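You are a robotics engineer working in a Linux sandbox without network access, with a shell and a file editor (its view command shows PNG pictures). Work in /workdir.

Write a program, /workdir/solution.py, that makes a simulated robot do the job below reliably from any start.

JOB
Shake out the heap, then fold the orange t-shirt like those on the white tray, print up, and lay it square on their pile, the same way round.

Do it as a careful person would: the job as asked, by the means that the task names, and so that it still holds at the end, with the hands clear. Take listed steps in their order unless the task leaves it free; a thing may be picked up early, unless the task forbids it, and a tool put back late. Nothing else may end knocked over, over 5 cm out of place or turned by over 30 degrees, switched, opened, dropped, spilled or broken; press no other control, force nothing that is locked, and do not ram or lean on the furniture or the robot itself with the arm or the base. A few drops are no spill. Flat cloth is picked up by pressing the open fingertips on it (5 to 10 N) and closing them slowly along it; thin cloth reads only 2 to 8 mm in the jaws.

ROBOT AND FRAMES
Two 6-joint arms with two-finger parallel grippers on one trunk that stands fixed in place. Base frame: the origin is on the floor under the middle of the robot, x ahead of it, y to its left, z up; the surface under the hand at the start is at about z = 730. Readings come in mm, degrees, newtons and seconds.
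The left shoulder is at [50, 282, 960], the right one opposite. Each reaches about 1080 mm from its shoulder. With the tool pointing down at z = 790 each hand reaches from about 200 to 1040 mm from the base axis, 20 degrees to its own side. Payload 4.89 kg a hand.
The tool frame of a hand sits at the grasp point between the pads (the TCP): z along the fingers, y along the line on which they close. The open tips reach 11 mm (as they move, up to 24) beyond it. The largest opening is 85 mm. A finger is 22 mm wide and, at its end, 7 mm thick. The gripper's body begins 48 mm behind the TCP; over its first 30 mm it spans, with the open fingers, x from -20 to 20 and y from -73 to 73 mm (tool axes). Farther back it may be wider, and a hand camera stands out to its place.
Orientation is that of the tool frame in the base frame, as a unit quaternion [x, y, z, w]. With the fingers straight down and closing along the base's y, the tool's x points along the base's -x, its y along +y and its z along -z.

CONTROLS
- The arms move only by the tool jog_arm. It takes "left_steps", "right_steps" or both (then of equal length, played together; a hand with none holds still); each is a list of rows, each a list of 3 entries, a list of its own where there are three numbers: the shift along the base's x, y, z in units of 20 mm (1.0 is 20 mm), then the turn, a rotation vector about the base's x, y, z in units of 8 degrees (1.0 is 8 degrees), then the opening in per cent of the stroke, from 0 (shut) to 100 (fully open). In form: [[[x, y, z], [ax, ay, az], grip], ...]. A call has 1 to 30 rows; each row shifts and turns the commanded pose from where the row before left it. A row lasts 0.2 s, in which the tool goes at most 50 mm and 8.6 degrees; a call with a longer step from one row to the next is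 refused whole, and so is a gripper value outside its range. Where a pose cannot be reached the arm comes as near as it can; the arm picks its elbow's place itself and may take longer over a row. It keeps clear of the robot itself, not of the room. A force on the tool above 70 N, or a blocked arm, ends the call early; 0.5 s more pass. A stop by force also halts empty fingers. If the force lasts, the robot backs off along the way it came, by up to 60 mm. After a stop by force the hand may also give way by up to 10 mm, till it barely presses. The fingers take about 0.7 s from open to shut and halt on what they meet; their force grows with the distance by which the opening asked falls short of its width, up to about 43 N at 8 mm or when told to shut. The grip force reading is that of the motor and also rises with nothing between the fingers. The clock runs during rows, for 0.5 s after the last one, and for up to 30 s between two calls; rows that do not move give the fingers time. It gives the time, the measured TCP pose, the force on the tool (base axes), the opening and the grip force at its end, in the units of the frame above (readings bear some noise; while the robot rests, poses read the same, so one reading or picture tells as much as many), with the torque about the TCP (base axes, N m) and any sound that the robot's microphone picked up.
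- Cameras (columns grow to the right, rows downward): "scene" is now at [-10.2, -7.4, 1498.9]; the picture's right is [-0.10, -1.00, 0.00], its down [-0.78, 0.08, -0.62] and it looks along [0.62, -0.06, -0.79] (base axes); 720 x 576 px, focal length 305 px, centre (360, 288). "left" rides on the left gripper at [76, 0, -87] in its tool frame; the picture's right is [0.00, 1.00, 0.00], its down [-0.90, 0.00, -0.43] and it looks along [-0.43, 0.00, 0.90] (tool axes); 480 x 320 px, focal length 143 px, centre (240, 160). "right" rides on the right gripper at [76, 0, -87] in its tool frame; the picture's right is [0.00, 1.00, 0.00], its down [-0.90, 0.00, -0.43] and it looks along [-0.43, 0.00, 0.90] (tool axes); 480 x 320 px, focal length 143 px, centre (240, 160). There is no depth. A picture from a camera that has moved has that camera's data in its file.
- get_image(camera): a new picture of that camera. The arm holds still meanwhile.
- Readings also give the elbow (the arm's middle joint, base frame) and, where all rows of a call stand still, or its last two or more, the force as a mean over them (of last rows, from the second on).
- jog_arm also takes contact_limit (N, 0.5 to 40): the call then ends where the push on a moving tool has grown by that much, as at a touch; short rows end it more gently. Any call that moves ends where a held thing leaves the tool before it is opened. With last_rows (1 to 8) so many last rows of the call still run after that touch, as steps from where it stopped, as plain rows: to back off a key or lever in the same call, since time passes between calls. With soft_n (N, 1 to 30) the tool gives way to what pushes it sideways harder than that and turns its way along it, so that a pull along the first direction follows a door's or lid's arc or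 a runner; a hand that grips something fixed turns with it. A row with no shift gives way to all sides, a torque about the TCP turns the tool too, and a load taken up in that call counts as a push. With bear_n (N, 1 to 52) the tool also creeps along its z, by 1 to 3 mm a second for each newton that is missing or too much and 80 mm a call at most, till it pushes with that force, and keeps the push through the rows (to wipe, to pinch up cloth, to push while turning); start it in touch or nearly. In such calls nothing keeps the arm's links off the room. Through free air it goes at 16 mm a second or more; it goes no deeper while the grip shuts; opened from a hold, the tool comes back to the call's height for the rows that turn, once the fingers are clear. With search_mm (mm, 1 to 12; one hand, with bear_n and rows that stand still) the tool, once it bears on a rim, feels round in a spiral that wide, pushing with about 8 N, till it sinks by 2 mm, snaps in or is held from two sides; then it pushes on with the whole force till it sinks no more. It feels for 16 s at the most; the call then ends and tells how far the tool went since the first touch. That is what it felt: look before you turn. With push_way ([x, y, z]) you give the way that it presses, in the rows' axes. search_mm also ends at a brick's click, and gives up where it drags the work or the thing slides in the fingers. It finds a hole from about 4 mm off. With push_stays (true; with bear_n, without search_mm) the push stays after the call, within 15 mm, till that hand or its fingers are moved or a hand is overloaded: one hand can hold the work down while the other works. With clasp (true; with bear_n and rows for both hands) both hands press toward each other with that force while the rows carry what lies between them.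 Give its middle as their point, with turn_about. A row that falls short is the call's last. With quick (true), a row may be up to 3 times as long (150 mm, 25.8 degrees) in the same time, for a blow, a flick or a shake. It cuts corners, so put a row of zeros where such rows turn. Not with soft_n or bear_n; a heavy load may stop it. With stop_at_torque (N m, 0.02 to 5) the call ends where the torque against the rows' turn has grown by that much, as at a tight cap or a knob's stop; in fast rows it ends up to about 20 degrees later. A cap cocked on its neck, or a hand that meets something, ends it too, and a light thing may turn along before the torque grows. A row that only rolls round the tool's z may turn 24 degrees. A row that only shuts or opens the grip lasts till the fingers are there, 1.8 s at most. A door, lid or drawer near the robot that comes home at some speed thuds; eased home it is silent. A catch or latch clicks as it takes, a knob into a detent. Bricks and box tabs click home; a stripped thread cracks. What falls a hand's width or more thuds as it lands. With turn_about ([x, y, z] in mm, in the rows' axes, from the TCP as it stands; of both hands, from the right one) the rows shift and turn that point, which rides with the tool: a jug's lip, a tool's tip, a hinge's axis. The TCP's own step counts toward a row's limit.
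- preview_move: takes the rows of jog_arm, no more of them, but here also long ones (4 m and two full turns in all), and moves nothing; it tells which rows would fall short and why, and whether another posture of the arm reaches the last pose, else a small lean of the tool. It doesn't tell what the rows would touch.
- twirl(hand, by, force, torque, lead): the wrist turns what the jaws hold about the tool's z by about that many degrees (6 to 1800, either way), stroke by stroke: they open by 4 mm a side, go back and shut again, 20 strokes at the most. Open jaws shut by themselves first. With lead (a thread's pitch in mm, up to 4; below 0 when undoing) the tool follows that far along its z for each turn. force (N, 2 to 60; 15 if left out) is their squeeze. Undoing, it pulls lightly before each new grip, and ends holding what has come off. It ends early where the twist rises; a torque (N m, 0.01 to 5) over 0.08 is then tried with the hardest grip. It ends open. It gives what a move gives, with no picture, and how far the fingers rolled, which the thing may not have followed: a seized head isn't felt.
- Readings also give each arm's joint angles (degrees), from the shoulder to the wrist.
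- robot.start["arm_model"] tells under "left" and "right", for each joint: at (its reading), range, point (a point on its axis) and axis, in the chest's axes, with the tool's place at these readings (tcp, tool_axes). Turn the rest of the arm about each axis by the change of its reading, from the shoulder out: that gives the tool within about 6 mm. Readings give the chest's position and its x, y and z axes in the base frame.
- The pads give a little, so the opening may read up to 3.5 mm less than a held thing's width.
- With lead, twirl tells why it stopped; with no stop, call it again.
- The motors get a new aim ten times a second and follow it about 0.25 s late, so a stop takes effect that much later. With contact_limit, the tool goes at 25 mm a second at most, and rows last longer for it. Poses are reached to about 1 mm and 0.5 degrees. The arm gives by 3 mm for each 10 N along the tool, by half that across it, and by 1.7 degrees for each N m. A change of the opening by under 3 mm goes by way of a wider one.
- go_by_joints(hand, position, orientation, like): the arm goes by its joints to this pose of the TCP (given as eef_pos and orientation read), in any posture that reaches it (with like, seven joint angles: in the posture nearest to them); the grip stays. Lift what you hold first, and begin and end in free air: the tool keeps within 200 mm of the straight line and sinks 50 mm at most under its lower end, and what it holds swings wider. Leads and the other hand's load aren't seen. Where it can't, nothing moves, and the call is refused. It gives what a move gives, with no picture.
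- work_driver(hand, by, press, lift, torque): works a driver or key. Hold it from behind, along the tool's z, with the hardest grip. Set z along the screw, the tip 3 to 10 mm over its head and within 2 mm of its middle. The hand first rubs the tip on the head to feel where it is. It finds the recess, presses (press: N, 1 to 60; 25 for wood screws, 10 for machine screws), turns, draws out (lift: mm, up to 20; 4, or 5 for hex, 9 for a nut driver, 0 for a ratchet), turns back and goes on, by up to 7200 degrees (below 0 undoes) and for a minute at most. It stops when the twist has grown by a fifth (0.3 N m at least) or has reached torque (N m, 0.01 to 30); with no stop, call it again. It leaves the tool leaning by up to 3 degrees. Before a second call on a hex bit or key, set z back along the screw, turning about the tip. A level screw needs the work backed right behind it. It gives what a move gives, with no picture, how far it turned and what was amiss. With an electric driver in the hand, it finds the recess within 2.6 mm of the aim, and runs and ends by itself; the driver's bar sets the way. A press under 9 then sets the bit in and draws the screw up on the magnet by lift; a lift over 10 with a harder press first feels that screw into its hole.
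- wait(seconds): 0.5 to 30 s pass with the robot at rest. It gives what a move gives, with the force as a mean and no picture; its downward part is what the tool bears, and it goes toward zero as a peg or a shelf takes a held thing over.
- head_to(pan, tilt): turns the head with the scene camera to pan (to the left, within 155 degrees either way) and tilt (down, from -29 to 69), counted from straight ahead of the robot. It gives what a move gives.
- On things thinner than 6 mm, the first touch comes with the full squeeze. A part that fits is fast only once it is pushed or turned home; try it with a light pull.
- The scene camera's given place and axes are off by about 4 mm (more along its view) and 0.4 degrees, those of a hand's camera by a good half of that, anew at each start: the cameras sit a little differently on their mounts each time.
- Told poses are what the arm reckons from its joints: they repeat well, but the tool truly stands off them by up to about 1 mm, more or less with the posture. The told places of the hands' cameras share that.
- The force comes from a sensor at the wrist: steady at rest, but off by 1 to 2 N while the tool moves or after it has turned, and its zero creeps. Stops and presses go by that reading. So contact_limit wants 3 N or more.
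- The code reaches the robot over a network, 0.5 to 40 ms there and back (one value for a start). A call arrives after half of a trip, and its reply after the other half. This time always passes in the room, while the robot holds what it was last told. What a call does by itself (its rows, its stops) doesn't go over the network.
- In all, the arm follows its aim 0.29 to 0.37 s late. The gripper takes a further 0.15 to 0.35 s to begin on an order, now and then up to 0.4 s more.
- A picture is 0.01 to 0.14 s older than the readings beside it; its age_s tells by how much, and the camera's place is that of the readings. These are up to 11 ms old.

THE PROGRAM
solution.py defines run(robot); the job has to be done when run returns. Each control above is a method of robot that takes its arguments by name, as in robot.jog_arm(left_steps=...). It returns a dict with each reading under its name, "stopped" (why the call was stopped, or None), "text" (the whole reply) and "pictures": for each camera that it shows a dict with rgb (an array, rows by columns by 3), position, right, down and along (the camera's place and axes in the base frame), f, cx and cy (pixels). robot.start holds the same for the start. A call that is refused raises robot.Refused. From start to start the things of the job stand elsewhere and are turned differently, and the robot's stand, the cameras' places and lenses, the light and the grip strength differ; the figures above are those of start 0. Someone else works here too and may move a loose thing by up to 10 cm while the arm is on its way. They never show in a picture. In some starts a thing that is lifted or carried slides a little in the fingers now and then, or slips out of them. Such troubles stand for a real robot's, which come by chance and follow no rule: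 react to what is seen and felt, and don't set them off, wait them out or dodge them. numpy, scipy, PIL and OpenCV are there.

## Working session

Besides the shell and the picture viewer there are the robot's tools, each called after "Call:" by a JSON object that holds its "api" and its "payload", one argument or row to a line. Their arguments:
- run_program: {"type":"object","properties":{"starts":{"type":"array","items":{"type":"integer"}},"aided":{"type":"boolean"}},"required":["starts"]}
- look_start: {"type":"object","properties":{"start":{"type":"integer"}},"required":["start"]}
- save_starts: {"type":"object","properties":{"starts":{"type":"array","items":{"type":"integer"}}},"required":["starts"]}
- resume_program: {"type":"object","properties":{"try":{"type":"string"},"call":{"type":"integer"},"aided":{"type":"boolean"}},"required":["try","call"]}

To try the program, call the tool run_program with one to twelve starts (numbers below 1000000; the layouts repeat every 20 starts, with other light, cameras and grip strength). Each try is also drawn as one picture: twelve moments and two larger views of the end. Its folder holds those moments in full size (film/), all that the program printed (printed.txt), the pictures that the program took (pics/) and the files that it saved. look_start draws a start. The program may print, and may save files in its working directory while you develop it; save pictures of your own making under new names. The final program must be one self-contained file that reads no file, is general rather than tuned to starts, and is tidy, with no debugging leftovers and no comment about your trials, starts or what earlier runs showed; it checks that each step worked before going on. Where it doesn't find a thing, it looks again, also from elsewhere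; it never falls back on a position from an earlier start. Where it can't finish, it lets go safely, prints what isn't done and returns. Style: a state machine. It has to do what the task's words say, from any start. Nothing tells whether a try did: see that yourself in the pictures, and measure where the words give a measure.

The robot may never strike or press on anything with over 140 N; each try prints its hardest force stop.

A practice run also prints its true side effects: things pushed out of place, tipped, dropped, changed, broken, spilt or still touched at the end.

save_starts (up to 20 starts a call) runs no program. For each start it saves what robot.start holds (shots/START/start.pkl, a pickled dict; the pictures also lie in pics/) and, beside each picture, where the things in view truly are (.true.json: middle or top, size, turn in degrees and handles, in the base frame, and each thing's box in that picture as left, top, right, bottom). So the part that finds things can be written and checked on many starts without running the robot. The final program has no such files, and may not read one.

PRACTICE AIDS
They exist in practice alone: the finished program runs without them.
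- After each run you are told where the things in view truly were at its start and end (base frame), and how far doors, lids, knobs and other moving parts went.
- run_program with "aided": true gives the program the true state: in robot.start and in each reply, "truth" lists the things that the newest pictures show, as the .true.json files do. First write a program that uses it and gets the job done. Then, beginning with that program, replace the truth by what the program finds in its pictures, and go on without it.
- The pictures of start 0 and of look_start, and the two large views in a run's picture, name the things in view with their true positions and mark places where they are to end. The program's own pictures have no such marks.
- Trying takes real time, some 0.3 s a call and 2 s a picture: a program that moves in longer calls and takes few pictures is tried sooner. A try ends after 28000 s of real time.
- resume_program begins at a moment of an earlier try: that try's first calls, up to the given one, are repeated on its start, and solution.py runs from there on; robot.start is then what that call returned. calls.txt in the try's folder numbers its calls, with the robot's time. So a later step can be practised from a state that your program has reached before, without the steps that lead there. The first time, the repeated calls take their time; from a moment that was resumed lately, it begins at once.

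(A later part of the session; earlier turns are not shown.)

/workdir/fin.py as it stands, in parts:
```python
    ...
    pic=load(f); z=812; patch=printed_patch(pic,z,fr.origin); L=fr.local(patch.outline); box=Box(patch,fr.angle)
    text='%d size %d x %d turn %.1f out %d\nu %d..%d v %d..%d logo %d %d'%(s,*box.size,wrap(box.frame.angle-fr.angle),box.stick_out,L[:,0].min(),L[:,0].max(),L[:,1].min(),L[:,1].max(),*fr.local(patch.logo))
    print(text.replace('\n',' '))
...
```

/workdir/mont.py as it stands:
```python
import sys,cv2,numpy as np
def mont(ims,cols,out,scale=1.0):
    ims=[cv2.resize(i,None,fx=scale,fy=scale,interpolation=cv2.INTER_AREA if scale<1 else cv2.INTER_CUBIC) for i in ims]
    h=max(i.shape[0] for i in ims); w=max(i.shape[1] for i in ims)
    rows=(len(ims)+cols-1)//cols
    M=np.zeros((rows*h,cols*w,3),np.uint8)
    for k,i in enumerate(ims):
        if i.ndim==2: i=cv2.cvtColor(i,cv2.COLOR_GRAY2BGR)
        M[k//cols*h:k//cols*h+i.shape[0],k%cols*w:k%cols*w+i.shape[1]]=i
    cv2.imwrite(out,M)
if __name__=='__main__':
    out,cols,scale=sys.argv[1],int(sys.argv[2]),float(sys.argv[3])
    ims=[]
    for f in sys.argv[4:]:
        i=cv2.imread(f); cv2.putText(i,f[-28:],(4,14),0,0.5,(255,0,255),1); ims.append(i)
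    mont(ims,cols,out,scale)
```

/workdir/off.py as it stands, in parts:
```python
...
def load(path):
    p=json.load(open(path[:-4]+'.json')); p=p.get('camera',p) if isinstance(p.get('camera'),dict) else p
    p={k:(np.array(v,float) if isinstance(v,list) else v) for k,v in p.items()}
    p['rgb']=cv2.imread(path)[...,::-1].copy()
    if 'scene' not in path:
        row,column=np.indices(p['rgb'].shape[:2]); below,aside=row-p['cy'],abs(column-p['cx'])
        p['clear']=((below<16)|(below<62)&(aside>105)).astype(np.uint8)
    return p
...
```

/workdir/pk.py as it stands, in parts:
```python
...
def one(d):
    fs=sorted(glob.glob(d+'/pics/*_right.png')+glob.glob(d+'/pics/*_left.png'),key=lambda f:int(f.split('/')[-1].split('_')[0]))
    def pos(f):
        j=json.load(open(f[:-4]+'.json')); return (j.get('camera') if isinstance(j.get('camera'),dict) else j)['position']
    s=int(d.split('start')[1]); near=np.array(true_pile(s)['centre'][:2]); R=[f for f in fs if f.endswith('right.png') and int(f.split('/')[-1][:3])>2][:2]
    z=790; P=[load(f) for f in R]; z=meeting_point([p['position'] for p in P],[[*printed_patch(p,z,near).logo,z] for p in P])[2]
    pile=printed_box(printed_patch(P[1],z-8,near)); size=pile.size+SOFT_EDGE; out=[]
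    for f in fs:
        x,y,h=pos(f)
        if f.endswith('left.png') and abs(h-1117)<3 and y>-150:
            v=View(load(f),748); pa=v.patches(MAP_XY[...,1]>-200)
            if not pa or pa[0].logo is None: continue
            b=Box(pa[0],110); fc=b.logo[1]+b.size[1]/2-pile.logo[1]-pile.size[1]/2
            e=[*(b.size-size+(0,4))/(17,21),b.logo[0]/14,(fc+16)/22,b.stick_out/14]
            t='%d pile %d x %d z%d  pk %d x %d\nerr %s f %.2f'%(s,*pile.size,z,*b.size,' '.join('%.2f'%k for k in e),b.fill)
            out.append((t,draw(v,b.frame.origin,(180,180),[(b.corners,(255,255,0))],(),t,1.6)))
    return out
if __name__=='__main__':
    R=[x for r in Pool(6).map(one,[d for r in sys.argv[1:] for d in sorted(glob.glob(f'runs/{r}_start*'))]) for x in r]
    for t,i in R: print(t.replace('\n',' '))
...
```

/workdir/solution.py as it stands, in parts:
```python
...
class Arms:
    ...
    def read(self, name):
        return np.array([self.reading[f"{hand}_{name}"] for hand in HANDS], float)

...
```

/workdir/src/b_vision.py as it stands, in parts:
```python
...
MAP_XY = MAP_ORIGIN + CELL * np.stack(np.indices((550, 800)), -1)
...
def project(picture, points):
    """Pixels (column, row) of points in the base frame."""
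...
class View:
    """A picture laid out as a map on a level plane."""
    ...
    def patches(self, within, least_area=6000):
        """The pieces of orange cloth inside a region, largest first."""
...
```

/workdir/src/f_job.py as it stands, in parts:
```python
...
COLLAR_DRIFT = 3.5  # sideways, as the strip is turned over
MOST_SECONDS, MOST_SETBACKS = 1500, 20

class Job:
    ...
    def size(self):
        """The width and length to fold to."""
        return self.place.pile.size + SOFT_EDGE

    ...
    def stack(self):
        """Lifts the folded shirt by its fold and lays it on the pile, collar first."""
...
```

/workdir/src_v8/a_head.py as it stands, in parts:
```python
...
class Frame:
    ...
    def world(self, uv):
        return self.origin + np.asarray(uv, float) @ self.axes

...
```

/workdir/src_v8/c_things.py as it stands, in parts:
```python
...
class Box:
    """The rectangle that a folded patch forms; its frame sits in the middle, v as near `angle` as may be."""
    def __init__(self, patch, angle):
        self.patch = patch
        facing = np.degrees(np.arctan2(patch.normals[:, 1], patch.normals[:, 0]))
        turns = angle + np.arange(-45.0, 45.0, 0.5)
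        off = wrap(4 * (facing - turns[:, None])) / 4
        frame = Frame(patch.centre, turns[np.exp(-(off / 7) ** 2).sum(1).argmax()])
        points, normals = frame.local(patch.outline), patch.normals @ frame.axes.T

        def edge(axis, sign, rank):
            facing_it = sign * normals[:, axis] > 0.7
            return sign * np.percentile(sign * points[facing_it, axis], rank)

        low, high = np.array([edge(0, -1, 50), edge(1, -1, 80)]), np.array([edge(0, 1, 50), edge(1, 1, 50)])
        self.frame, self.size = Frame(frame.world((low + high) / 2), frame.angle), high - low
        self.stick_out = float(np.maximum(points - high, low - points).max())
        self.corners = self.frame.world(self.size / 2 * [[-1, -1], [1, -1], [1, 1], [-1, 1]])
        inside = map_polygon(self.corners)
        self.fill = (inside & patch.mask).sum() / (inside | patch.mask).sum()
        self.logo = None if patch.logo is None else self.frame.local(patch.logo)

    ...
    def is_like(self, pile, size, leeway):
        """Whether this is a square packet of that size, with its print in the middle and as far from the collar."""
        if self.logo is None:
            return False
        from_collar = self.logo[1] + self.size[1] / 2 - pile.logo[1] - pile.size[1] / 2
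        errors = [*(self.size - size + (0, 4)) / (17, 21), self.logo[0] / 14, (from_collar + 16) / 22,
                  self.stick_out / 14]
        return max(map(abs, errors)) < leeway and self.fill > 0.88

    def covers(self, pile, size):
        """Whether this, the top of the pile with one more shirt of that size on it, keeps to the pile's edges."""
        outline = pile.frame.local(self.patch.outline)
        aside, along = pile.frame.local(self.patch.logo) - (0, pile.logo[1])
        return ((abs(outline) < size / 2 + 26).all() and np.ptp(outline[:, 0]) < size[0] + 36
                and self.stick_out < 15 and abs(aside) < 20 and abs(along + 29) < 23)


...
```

View /workdir/v/a.png

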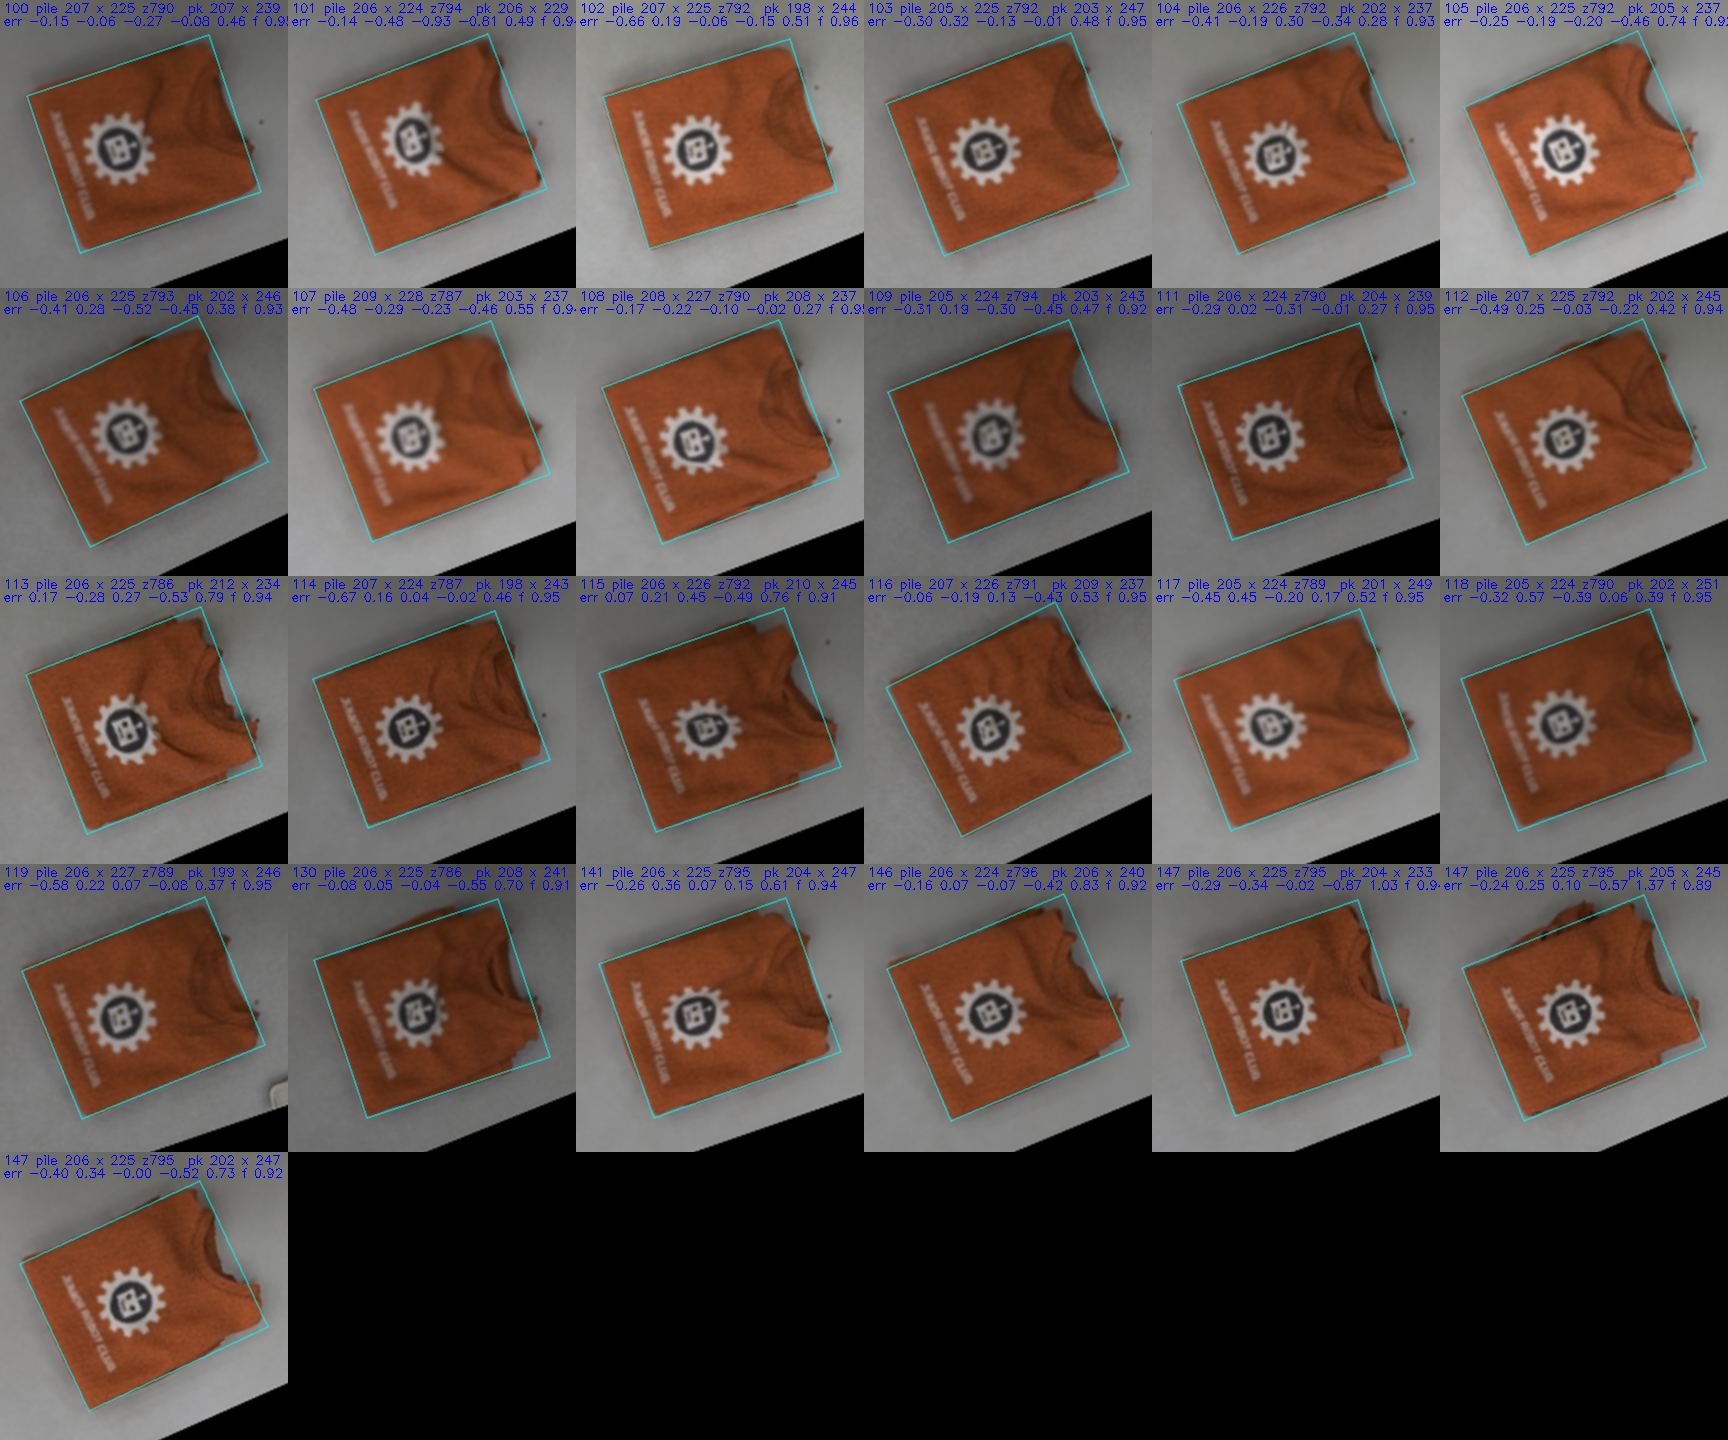

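```bash
cd /workdir && cat > st.py <<'EOF'
"""st.py RUN...: every strip"""
import sys
from off import *
from multiprocessing import Pool
def one(d):
    fs=sorted(glob.glob(d+'/pics/*_left.png'),key=lambda f:int(f.split('/')[-1].split('_')[0])); out=[]
    for f in fs:
        j=json.load(open(f[:-4]+'.json')); x,y,h=(j.get('camera') if isinstance(j.get('camera'),dict) else j)['position']
        if abs(h-1108.5)<3 and y>-100:
            p=load(f); pa=View(p,740).patches(MAP_XY[...,1]>-200)
            if not pa: continue
            b=Box(pa[0],-70)
            if b.size[1]<400: continue
            uv=np.stack(np.meshgrid(np.arange(-130,130,1.15),np.arange(-265,275,1.15)),-1)
            px=project(p,np.dstack([b.frame.world(uv),np.full(uv.shape[:2],740)])).astype(np.float32)
            im=cv2.remap(p['rgb'],px,None,cv2.INTER_CUBIC)[...,::-1].copy(); im=np.clip(im*(190/np.median(im[100:400,60:160,2])),0,255).astype(np.uint8)
            cv2.putText(im,'%s %dx%d'%(d.split('start')[1],*b.size),(3,12),0,0.45,(255,0,0),1); out.append(im)
    return out
if __name__=='__main__':
    mont([x for r in Pool(6).map(one,[d for r in sys.argv[1:] for d in sorted(glob.glob(f'runs/{r}_start*'))]) for x in r],9,'v/a.png',0.9)
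EOF
python3 st.py 025 041
```

```text
(no output)
```

View /workdir/v/a.png

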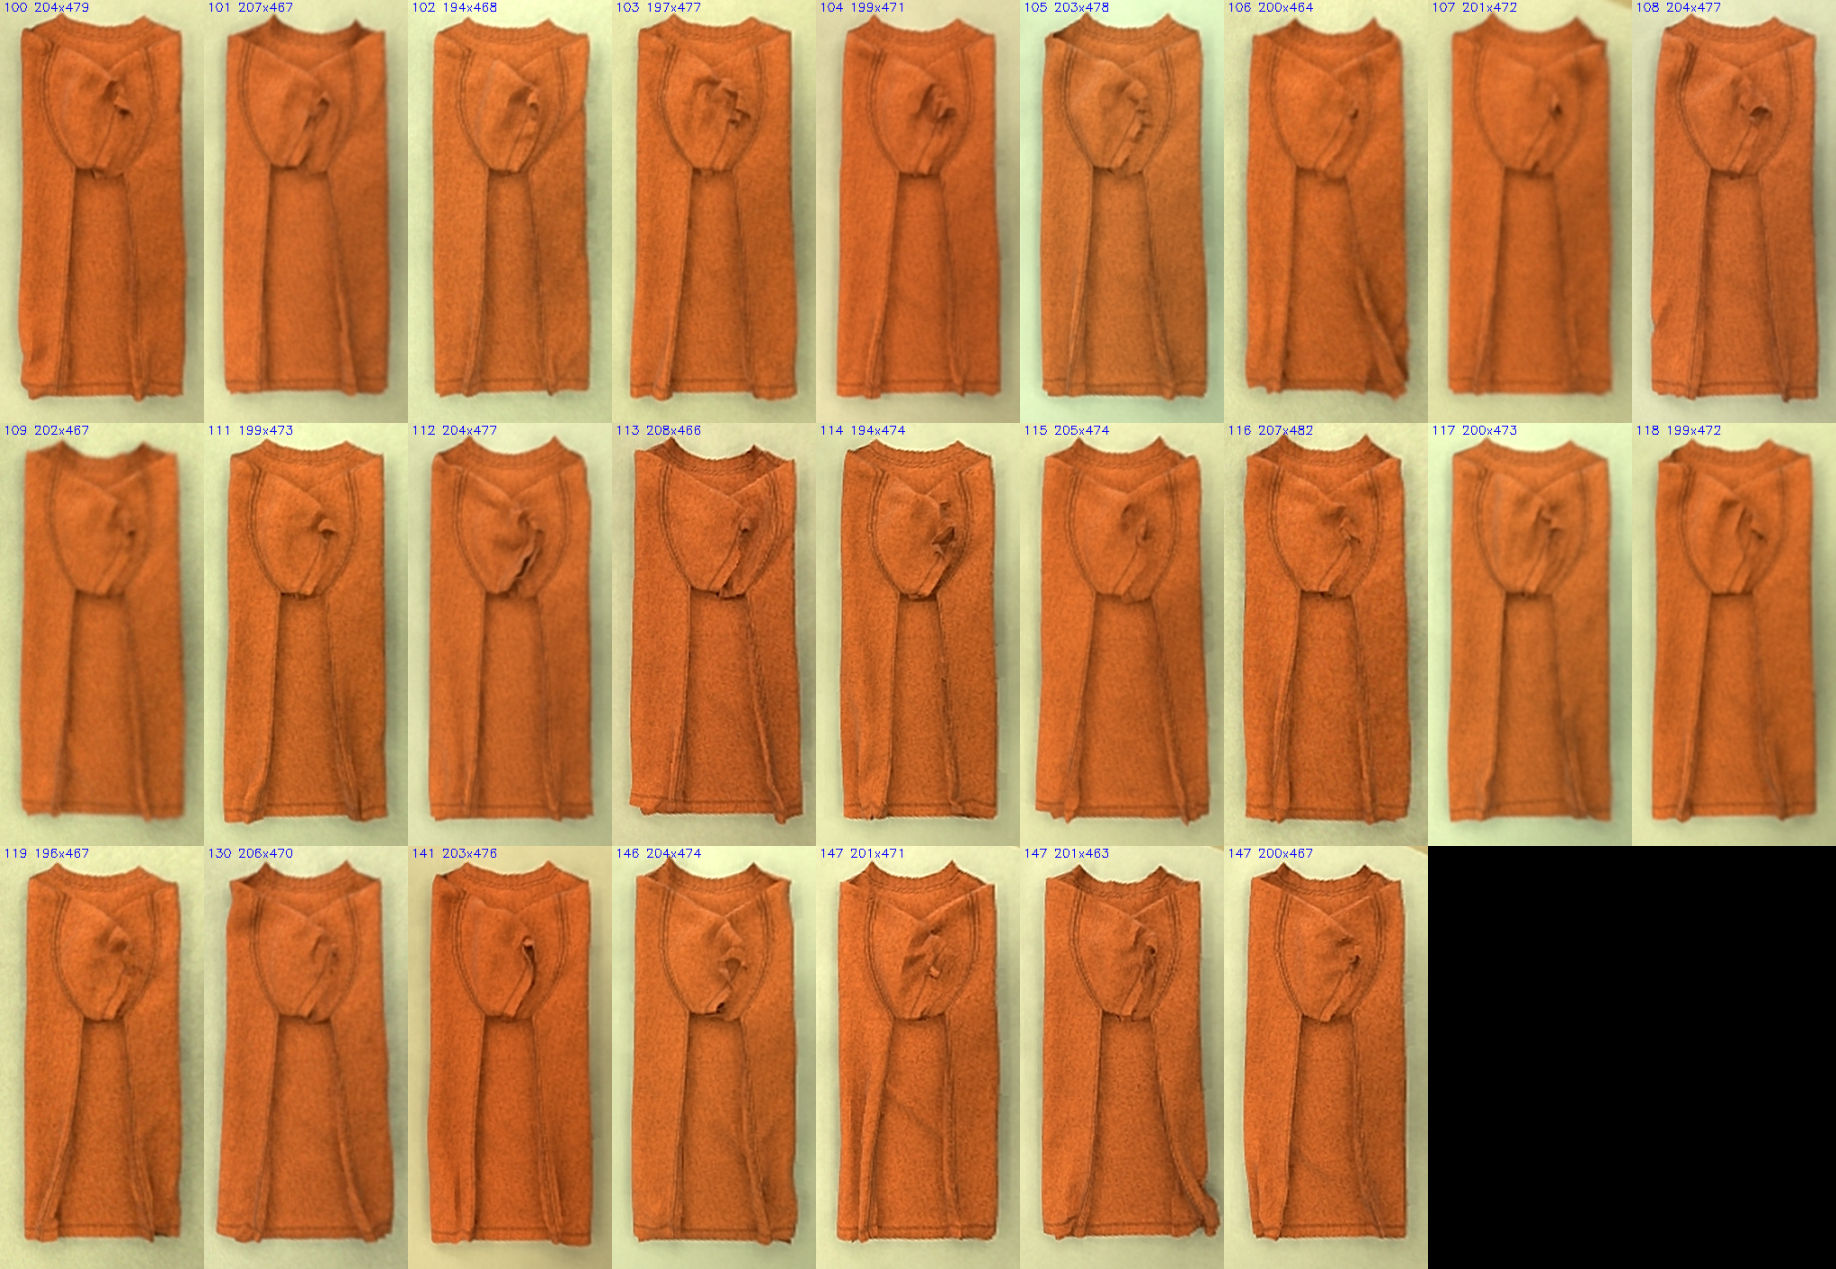

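```bash
cd /workdir && rm -rf src_v9 && cp -r src src_v9 && python3 - <<'EOF'
def sub(f,a,b):
    s=open(f).read(); assert s.count(a)==1,(f,a); open(f,'w').write(s.replace(a,b))
sub('src/c_things.py','''        self.stick_out = float(np.maximum(points - high, low - points).max())
''','''        self.stick_out = np.r_[low - points.min(0), points.max(0) - high]
''')
sub('src/c_things.py','''        """Whether this is a square packet of that size, with its print in the middle and as far from the collar."""
''','''        """Whether this is a square packet of that size, with its print in the middle and as far from the collar.

        The collar end may be less even than the other edges, since it falls straight when the packet is lifted.
        """
''')
sub('src/c_things.py','''(from_collar + 16) / 22,
                  self.stick_out / 14]''','''(from_collar + 20) / 22,
                  *self.stick_out / (14, 24, 14, 14)]''')
sub('src/c_things.py','self.stick_out < 15 and','self.stick_out.max() < 15 and')
sub('src/f_job.py','MOST_SECONDS, MOST_SETBACKS = 1500, 20','MOST_SECONDS, MOST_SETBACKS = 2000, 20')
sub('pk.py','(fc+16)/22,b.stick_out/14]','(fc+20)/22,*b.stick_out/(14,24,14,14)]')
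sub('pk.py',"b.fill)\n","b.fill)+' %s'%b.is_like(pile,size,1.0)\n")
sub('fin.py','box.stick_out,','box.stick_out.max(),')
EOF
grep -n stick_out src/[a-f]*.py; python3 pk.py 025 041 | cut -d' ' -f1,12- ; ./build.sh final; awk 'length>120' solution.py; cp solution.py final_v10.py
```

```text
src/c_things.py:22:        self.stick_out = np.r_[low - points.min(0), points.max(0) - high]
src/c_things.py:40:                  *self.stick_out / (14, 24, 14, 14)]
src/c_things.py:48:                and self.stick_out.max() < 15 and abs(aside) < 20 and abs(along + 29) < 23)
100 err -0.15 -0.06 -0.27 0.10 0.32 0.27 0.17 0.09 f 0.95 True
101 err -0.14 -0.48 -0.93 -0.63 0.14 0.29 0.23 0.13 f 0.94 True
102 err -0.66 0.19 -0.06 0.04 0.20 0.30 0.20 0.11 f 0.96 True
103 err -0.30 0.32 -0.13 0.17 0.17 0.28 0.31 0.08 f 0.95 True
104 err -0.41 -0.19 0.30 -0.16 0.08 0.16 0.23 0.15 f 0.93 True
105 err -0.25 -0.19 -0.20 -0.28 0.08 0.43 0.28 0.04 f 0.92 True
106 err -0.41 0.28 -0.52 -0.27 0.38 0.19 0.21 0.18 f 0.93 True
107 err -0.48 -0.29 -0.23 -0.28 0.13 0.32 0.12 0.04 f 0.94 True
108 err -0.17 -0.22 -0.10 0.16 0.09 0.16 0.19 0.10 f 0.95 True
109 err -0.31 0.19 -0.30 -0.27 0.10 0.27 0.12 0.18 f 0.92 True
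111 err -0.29 0.02 -0.31 0.17 0.24 0.16 0.11 0.24 f 0.95 True
112 err -0.49 0.25 -0.03 -0.04 0.42 0.20 0.11 0.12 f 0.94 True
113 err 0.17 -0.28 0.27 -0.34 0.19 0.46 0.20 0.15 f 0.94 True
114 err -0.67 0.16 0.04 0.16 0.08 0.27 0.17 0.07 f 0.95 True
115 err 0.07 0.21 0.45 -0.31 0.23 0.44 0.39 0.19 f 0.91 True
116 err -0.06 -0.19 0.13 -0.25 0.26 0.31 0.13 0.08 f 0.95 True
117 err -0.45 0.45 -0.20 0.35 0.23 0.30 0.13 0.18 f 0.95 True
118 err -0.32 0.57 -0.39 0.24 0.24 0.23 0.14 0.15 f 0.95 True
119 err -0.58 0.22 0.07 0.10 0.24 0.21 0.10 0.12 f 0.95 True
130 err -0.08 0.05 -0.04 -0.36 0.70 0.28 0.17 0.17 f 0.91 True
141 err -0.26 0.36 0.07 0.33 0.05 0.36 0.09 0.28 f 0.94 True
146 err -0.16 0.07 -0.07 -0.24 0.34 0.48 0.16 0.08 f 0.92 True
147 err -0.29 -0.34 -0.02 -0.69 0.15 0.60 0.06 0.08 f 0.94 True
147 err -0.24 0.25 0.10 -0.39 1.37 0.42 0.19 0.18 f 0.89 False
147 err -0.40 0.34 -0.00 -0.34 0.28 0.42 0.12 0.08 f 0.92 True
1092 solution.py
```

Call:
{"api": "run_program", "payload": {
  "starts": [120,122,123,124,125,127,128,129,131,133,134,135]
}}

```text
start 120: the program ran to its end; ended at 252 s after 138 calls; force stops 0; side effects: none; picture: runs/042_start120/film.png
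truly, at the start (base frame, mm): orange club t-shirt middle [556.0, 0.0, 765.0], its own corners (two of the hem, then the upper outer ends) [[637.0, -5.0, 732.0], [561.0, -23.0, 731.0], [539.0, 98.0, 731.0], [617.0, -73.0, 733.0]], the middle of its top edge [465.0, 53.0, 731.0], 17% lying open; gray shirt tote middle [783.0, -435.0, 772.0], turned 97.0 degrees; folded orange t-shirt middle [419.0, -359.0, 786.0], turned -120.0 degrees; folded orange t-shirt middle [418.0, -362.0, 765.0], turned -118.0 degrees; folded orange t-shirt middle [426.0, -360.0, 744.0], turned -121.0 degrees; white shirt tray middle [422.0, -364.0, 735.0], turned -120.0 degrees
truly, at the end (base frame, mm): orange club t-shirt middle [409.0, -358.0, 810.0], its own corners (two of the hem, then the upper outer ends) [[499.0, -361.0, 814.0], [447.0, -441.0, 819.0], [412.0, -419.0, 810.0], [472.0, -295.0, 812.0]], the middle of its top edge [520.0, -423.0, 798.0], 29% lying open; folded orange t-shirt middle [419.0, -359.0, 786.0], turned -120.0 degrees; folded orange t-shirt middle [418.0, -362.0, 765.0], turned -118.0 degrees; folded orange t-shirt middle [426.0, -360.0, 744.0], turned -121.0 degrees; white shirt tray middle [422.0, -363.0, 735.0], turned -120.0 degrees
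Done: the shirt is folded and lies square on the pile.

start 122: the program ran to its end; ended at 262 s after 141 calls; force stops 0; side effects: none; picture: runs/042_start122/film.png
truly, at the start (base frame, mm): orange club t-shirt middle [656.0, 0.0, 765.0], its own corners (two of the hem, then the upper outer ends) [[737.0, -5.0, 732.0], [661.0, -23.0, 731.0], [639.0, 98.0, 731.0], [717.0, -73.0, 733.0]], the middle of its top edge [565.0, 53.0, 731.0], 17% lying open; folded orange t-shirt middle [517.0, -320.0, 786.0], turned -114.0 degrees; folded orange t-shirt middle [516.0, -327.0, 765.0], turned -112.0 degrees; folded orange t-shirt middle [524.0, -322.0, 744.0], turned -115.0 degrees; white shirt tray middle [520.0, -325.0, 735.0], turned -114.0 degrees
truly, at the end (base frame, mm): orange club t-shirt middle [506.0, -310.0, 811.0], its own corners (two of the hem, then the upper outer ends) [[601.0, -308.0, 807.0], [557.0, -362.0, 811.0], [510.0, -385.0, 809.0], [532.0, -305.0, 811.0]], the middle of its top edge [628.0, -361.0, 798.0], 29% lying open; folded orange t-shirt middle [517.0, -320.0, 786.0], turned -114.0 degrees; folded orange t-shirt middle [516.0, -327.0, 765.0], turned -112.0 degrees; folded orange t-shirt middle [524.0, -322.0, 744.0], turned -115.0 degrees; white shirt tray middle [520.0, -325.0, 735.0], turned -114.0 degrees
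Done: the shirt is folded and lies square on the pile.

start 123: the program ran to its end; ended at 252 s after 137 calls; force stops 0; side effects: none; picture: runs/042_start123/film.png
truly, at the start (base frame, mm): orange club t-shirt middle [556.0, -50.0, 765.0], its own corners (two of the hem, then the upper outer ends) [[637.0, -54.0, 732.0], [561.0, -73.0, 731.0], [539.0, 48.0, 731.0], [617.0, -123.0, 733.0]], the middle of its top edge [465.0, 3.0, 731.0], 17% lying open; gray shirt tote middle [831.0, -477.0, 772.0], turned 96.0 degrees; folded orange t-shirt middle [404.0, -320.0, 786.0], turned -75.0 degrees; folded orange t-shirt middle [410.0, -321.0, 765.0], turned -73.0 degrees; folded orange t-shirt middle [414.0, -313.0, 744.0], turned -76.0 degrees; white shirt tray middle [409.0, -322.0, 735.0], turned -75.0 degrees
truly, at the end (base frame, mm): orange club t-shirt middle [394.0, -335.0, 809.0], its own corners (two of the hem, then the upper outer ends) [[460.0, -248.0, 802.0], [468.0, -346.0, 808.0], [454.0, -341.0, 812.0], [468.0, -334.0, 817.0]], the middle of its top edge [523.0, -303.0, 798.0], 29% lying open; folded orange t-shirt middle [404.0, -320.0, 786.0], turned -75.0 degrees; folded orange t-shirt middle [410.0, -321.0, 765.0], turned -73.0 degrees; folded orange t-shirt middle [414.0, -313.0, 744.0], turned -76.0 degrees; white shirt tray middle [409.0, -322.0, 735.0], turned -75.0 degrees
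Done: the shirt is folded and lies square on the pile.

start 124: the program ran to its end; ended at 304 s after 167 calls; force stops 0; side effects: none; picture: runs/042_start124/film.png
truly, at the start (base frame, mm): orange club t-shirt middle [574.0, 20.0, 765.0], its own corners (two of the hem, then the upper outer ends) [[493.0, 25.0, 732.0], [569.0, 43.0, 731.0], [591.0, -78.0, 731.0], [513.0, 93.0, 733.0]], the middle of its top edge [665.0, -33.0, 731.0], 17% lying open; folded orange t-shirt middle [421.0, -310.0, 786.0], turned -71.0 degrees; folded orange t-shirt middle [427.0, -314.0, 765.0], turned -70.0 degrees; folded orange t-shirt middle [431.0, -304.0, 744.0], turned -73.0 degrees; white shirt tray middle [426.0, -311.0, 735.0], turned -71.0 degrees; gray shirt tote middle [820.0, -487.0, 772.0], turned 91.0 degrees
truly, at the end (base frame, mm): orange club t-shirt middle [412.0, -316.0, 809.0], its own corners (two of the hem, then the upper outer ends) [[465.0, -232.0, 806.0], [514.0, -361.0, 809.0], [459.0, -361.0, 810.0], [412.0, -246.0, 805.0]], the middle of its top edge [535.0, -276.0, 798.0], 31% lying open; folded orange t-shirt middle [421.0, -310.0, 786.0], turned -71.0 degrees; folded orange t-shirt middle [427.0, -314.0, 765.0], turned -70.0 degrees; folded orange t-shirt middle [431.0, -304.0, 744.0], turned -73.0 degrees; white shirt tray middle [426.0, -311.0, 735.0], turned -71.0 degrees
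Done: the shirt is folded and lies square on the pile.

start 125: the program ran to its end; ended at 254 s after 141 calls; force stops 0; side effects: none; picture: runs/042_start125/film.png
truly, at the start (base frame, mm): orange club t-shirt middle [574.0, 20.0, 765.0], its own corners (two of the hem, then the upper outer ends) [[493.0, 25.0, 732.0], [569.0, 43.0, 731.0], [591.0, -78.0, 731.0], [513.0, 93.0, 733.0]], the middle of its top edge [665.0, -33.0, 731.0], 17% lying open; gray shirt tote middle [833.0, -499.0, 772.0], turned 85.0 degrees; folded orange t-shirt middle [376.0, -357.0, 786.0], turned -100.0 degrees; folded orange t-shirt middle [377.0, -371.0, 765.0], turned -99.0 degrees; folded orange t-shirt middle [384.0, -367.0, 744.0], turned -102.0 degrees; white shirt tray middle [380.0, -361.0, 735.0], turned -100.0 degrees
truly, at the end (base frame, mm): orange club t-shirt middle [362.0, -356.0, 808.0], its own corners (two of the hem, then the upper outer ends) [[449.0, -308.0, 810.0], [415.0, -428.0, 810.0], [383.0, -416.0, 804.0], [413.0, -384.0, 801.0]], the middle of its top edge [494.0, -375.0, 796.0], 31% lying open; folded orange t-shirt middle [376.0, -357.0, 786.0], turned -100.0 degrees; folded orange t-shirt middle [377.0, -371.0, 765.0], turned -99.0 degrees; folded orange t-shirt middle [384.0, -367.0, 744.0], turned -102.0 degrees; white shirt tray middle [380.0, -361.0, 735.0], turned -100.0 degrees
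Done: the shirt is folded and lies square on the pile.

start 127: the program ran to its end; ended at 324 s after 176 calls; force stops 0; side effects: none; picture: runs/042_start127/film.png
truly, at the start (base frame, mm): orange club t-shirt middle [674.0, -80.0, 765.0], its own corners (two of the hem, then the upper outer ends) [[593.0, -75.0, 732.0], [669.0, -57.0, 731.0], [691.0, -178.0, 731.0], [613.0, -7.0, 733.0]], the middle of its top edge [765.0, -133.0, 731.0], 17% lying open; folded orange t-shirt middle [490.0, -389.0, 786.0], turned -70.0 degrees; folded orange t-shirt middle [496.0, -394.0, 765.0], turned -69.0 degrees; folded orange t-shirt middle [500.0, -384.0, 744.0], turned -71.0 degrees; white shirt tray middle [495.0, -390.0, 735.0], turned -70.0 degrees
truly, at the end (base frame, mm): orange club t-shirt middle [485.0, -394.0, 809.0], its own corners (two of the hem, then the upper outer ends) [[542.0, -319.0, 810.0], [590.0, -420.0, 805.0], [532.0, -424.0, 804.0], [520.0, -350.0, 801.0]], the middle of its top edge [603.0, -350.0, 796.0], 30% lying open; folded orange t-shirt middle [490.0, -389.0, 786.0], turned -70.0 degrees; folded orange t-shirt middle [496.0, -394.0, 765.0], turned -69.0 degrees; folded orange t-shirt middle [500.0, -384.0, 744.0], turned -71.0 degrees; white shirt tray middle [495.0, -390.0, 735.0], turned -70.0 degrees
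Done: the shirt is folded and lies square on the pile.

start 128: the program ran to its end; ended at 254 s after 138 calls; force stops 0; side effects: none; picture: runs/042_start128/film.png
truly, at the start (base frame, mm): orange club t-shirt middle [556.0, 0.0, 765.0], its own corners (two of the hem, then the upper outer ends) [[637.0, -5.0, 732.0], [561.0, -23.0, 731.0], [539.0, 98.0, 731.0], [617.0, -73.0, 733.0]], the middle of its top edge [465.0, 53.0, 731.0], 17% lying open; folded orange t-shirt middle [385.0, -367.0, 786.0], turned -73.0 degrees; folded orange t-shirt middle [392.0, -369.0, 765.0], turned -72.0 degrees; folded orange t-shirt middle [396.0, -360.0, 744.0], turned -75.0 degrees; white shirt tray middle [391.0, -369.0, 735.0], turned -73.0 degrees; gray shirt tote middle [792.0, -468.0, 772.0], turned 76.0 degrees
truly, at the end (base frame, mm): orange club t-shirt middle [376.0, -376.0, 808.0], its own corners (two of the hem, then the upper outer ends) [[440.0, -300.0, 806.0], [470.0, -394.0, 804.0], [429.0, -415.0, 805.0], [399.0, -343.0, 809.0]], the middle of its top edge [502.0, -337.0, 797.0], 30% lying open; folded orange t-shirt middle [385.0, -367.0, 786.0], turned -73.0 degrees; folded orange t-shirt middle [392.0, -369.0, 765.0], turned -72.0 degrees; folded orange t-shirt middle [396.0, -360.0, 744.0], turned -75.0 degrees; white shirt tray middle [391.0, -369.0, 735.0], turned -73.0 degrees
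Done: the shirt is folded and lies square on the pile.

start 129: the program ran to its end; ended at 253 s after 138 calls; force stops 0; side effects: none; picture: runs/042_start129/film.png
truly, at the start (base frame, mm): orange club t-shirt middle [574.0, 20.0, 765.0], its own corners (two of the hem, then the upper outer ends) [[493.0, 25.0, 732.0], [569.0, 43.0, 731.0], [591.0, -78.0, 731.0], [513.0, 93.0, 733.0]], the middle of its top edge [665.0, -33.0, 731.0], 17% lying open; gray shirt tote middle [822.0, -393.0, 772.0], turned 98.0 degrees; folded orange t-shirt middle [372.0, -366.0, 786.0], turned -84.0 degrees; folded orange t-shirt middle [378.0, -367.0, 765.0], turned -82.0 degrees; folded orange t-shirt middle [384.0, -362.0, 744.0], turned -85.0 degrees; white shirt tray middle [377.0, -369.0, 735.0], turned -84.0 degrees
truly, at the end (base frame, mm): orange club t-shirt middle [369.0, -372.0, 808.0], its own corners (two of the hem, then the upper outer ends) [[469.0, -297.0, 807.0], [464.0, -419.0, 805.0], [411.0, -364.0, 802.0], [431.0, -385.0, 811.0]], the middle of its top edge [493.0, -365.0, 791.0], 30% lying open; folded orange t-shirt middle [369.0, -367.0, 786.0], turned -84.0 degrees; folded orange t-shirt middle [376.0, -367.0, 765.0], turned -82.0 degrees; folded orange t-shirt middle [381.0, -362.0, 744.0], turned -85.0 degrees; white shirt tray middle [376.0, -369.0, 735.0], turned -84.0 degrees
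Done: the shirt is folded and lies square on the pile.

start 131: the program ran to its end; ended at 264 s after 142 calls; force stops 0; side effects: none; picture: runs/042_start131/film.png
truly, at the start (base frame, mm): orange club t-shirt middle [556.0, 0.0, 765.0], its own corners (two of the hem, then the upper outer ends) [[637.0, -4.0, 732.0], [561.0, -23.0, 731.0], [539.0, 98.0, 731.0], [617.0, -73.0, 733.0]], the middle of its top edge [465.0, 53.0, 731.0], 17% lying open; gray shirt tote middle [799.0, -400.0, 772.0], turned 75.0 degrees; folded orange t-shirt middle [417.0, -327.0, 786.0], turned -110.0 degrees; folded orange t-shirt middle [416.0, -337.0, 765.0], turned -109.0 degrees; folded orange t-shirt middle [424.0, -331.0, 744.0], turned -112.0 degrees; white shirt tray middle [420.0, -332.0, 735.0], turned -111.0 degrees
truly, at the end (base frame, mm): orange club t-shirt middle [406.0, -328.0, 808.0], its own corners (two of the hem, then the upper outer ends) [[517.0, -307.0, 806.0], [467.0, -411.0, 808.0], [434.0, -372.0, 807.0], [440.0, -365.0, 817.0]], the middle of its top edge [527.0, -374.0, 796.0], 30% lying open; folded orange t-shirt middle [417.0, -327.0, 786.0], turned -110.0 degrees; folded orange t-shirt middle [416.0, -337.0, 765.0], turned -109.0 degrees; folded orange t-shirt middle [424.0, -331.0, 744.0], turned -112.0 degrees; white shirt tray middle [420.0, -332.0, 735.0], turned -111.0 degrees
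Done: the shirt is folded and lies square on the pile.

start 133: the program ran to its end; ended at 254 s after 138 calls; force stops 0; side effects: none; picture: runs/042_start133/film.png
truly, at the start (base frame, mm): orange club t-shirt middle [574.0, 20.0, 765.0], its own corners (two of the hem, then the upper outer ends) [[493.0, 25.0, 732.0], [569.0, 43.0, 731.0], [591.0, -78.0, 731.0], [513.0, 93.0, 733.0]], the middle of its top edge [665.0, -33.0, 731.0], 17% lying open; folded orange t-shirt middle [417.0, -303.0, 786.0], turned -62.0 degrees; folded orange t-shirt middle [423.0, -308.0, 765.0], turned -61.0 degrees; gray shirt tote middle [830.0, -453.0, 772.0], turned 90.0 degrees; folded orange t-shirt middle [425.0, -300.0, 744.0], turned -63.0 degrees; white shirt tray middle [422.0, -303.0, 735.0], turned -62.0 degrees
truly, at the end (base frame, mm): orange club t-shirt middle [412.0, -307.0, 808.0], its own corners (two of the hem, then the upper outer ends) [[460.0, -204.0, 803.0], [519.0, -311.0, 806.0], [466.0, -360.0, 806.0], [395.0, -252.0, 804.0]], the middle of its top edge [524.0, -243.0, 795.0], 31% lying open; folded orange t-shirt middle [417.0, -303.0, 786.0], turned -62.0 degrees; folded orange t-shirt middle [425.0, -300.0, 744.0], turned -63.0 degrees; white shirt tray middle [422.0, -303.0, 735.0], turned -62.0 degrees
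Done: the shirt is folded and lies square on the pile.

start 134: the program ran to its end; ended at 247 s after 138 calls; force stops 0; side effects: none; picture: runs/042_start134/film.png
truly, at the start (base frame, mm): orange club t-shirt middle [556.0, 0.0, 765.0], its own corners (two of the hem, then the upper outer ends) [[637.0, -5.0, 732.0], [561.0, -23.0, 731.0], [539.0, 98.0, 731.0], [617.0, -73.0, 733.0]], the middle of its top edge [465.0, 53.0, 731.0], 17% lying open; folded orange t-shirt middle [403.0, -377.0, 786.0], turned -83.0 degrees; folded orange t-shirt middle [410.0, -378.0, 765.0], turned -82.0 degrees; folded orange t-shirt middle [415.0, -372.0, 744.0], turned -85.0 degrees; white shirt tray middle [408.0, -380.0, 735.0], turned -84.0 degrees
truly, at the end (base frame, mm): orange club t-shirt middle [388.0, -380.0, 811.0], its own corners (two of the hem, then the upper outer ends) [[468.0, -331.0, 818.0], [466.0, -403.0, 807.0], [422.0, -448.0, 805.0], [431.0, -327.0, 813.0]], the middle of its top edge [520.0, -367.0, 799.0], 28% lying open; folded orange t-shirt middle [403.0, -377.0, 786.0], turned -83.0 degrees; folded orange t-shirt middle [410.0, -378.0, 765.0], turned -82.0 degrees; folded orange t-shirt middle [415.0, -372.0, 744.0], turned -85.0 degrees; white shirt tray middle [408.0, -380.0, 735.0], turned -84.0 degrees
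Done: the shirt is folded and lies square on the pile.

start 135: the program ran to its end; ended at 250 s after 135 calls; force stops 0; side effects: none; picture: runs/042_start135/film.png
truly, at the start (base frame, mm): orange club t-shirt middle [674.0, 20.0, 765.0], its own corners (two of the hem, then the upper outer ends) [[593.0, 25.0, 732.0], [669.0, 43.0, 731.0], [691.0, -78.0, 731.0], [613.0, 93.0, 733.0]], the middle of its top edge [765.0, -33.0, 731.0], 17% lying open; folded orange t-shirt middle [524.0, -366.0, 786.0], turned -83.0 degrees; folded orange t-shirt middle [531.0, -367.0, 765.0], turned -81.0 degrees; folded orange t-shirt middle [536.0, -361.0, 744.0], turned -84.0 degrees; white shirt tray middle [529.0, -369.0, 735.0], turned -83.0 degrees
truly, at the end (base frame, mm): orange club t-shirt middle [521.0, -364.0, 808.0], its own corners (two of the hem, then the upper outer ends) [[592.0, -313.0, 821.0], [622.0, -484.0, 782.0], [578.0, -392.0, 801.0], [538.0, -313.0, 805.0]], the middle of its top edge [646.0, -346.0, 793.0], 31% lying open; folded orange t-shirt middle [524.0, -366.0, 786.0], turned -83.0 degrees; folded orange t-shirt middle [531.0, -367.0, 765.0], turned -81.0 degrees; folded orange t-shirt middle [536.0, -361.0, 744.0], turned -84.0 degrees; white shirt tray middle [529.0, -369.0, 735.0], turned -83.0 degrees
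Done: the shirt is folded and lies square on the pile.
```

```bash
cd /workdir && python3 fin.py 042
```

```text
120 size 209 x 240 turn -1.0 out 4 u -105..113 v -121..123 logo 0 28
122 size 201 x 246 turn 1.0 out 4 u -103..105 v -122..131 logo -3 30
123 size 205 x 244 turn 1.5 out 7 u -99..120 v -120..131 logo 18 33
124 size 215 x 244 turn 1.5 out 4 u -107..116 v -122..129 logo 5 22
125 size 218 x 258 turn 0.5 out 4 u -111..113 v -125..138 logo -1 21
127 size 214 x 241 turn -1.0 out 5 u -105..118 v -123..123 logo 6 23
128 size 212 x 244 turn 0.0 out 4 u -104..116 v -118..130 logo 3 33
129 size 217 x 233 turn -1.0 out 7 u -109..118 v -124..121 logo 3 31
131 size 207 x 241 turn -0.5 out 5 u -104..109 v -122..126 logo 3 32
133 size 212 x 238 turn 2.5 out 7 u -113..110 v -121..123 logo 3 27
134 size 200 x 250 turn 0.5 out 3 u -100..107 v -121..136 logo 3 36
135 size 215 x 236 turn 0.5 out 8 u -107..118 v -123..119 logo -7 24
```

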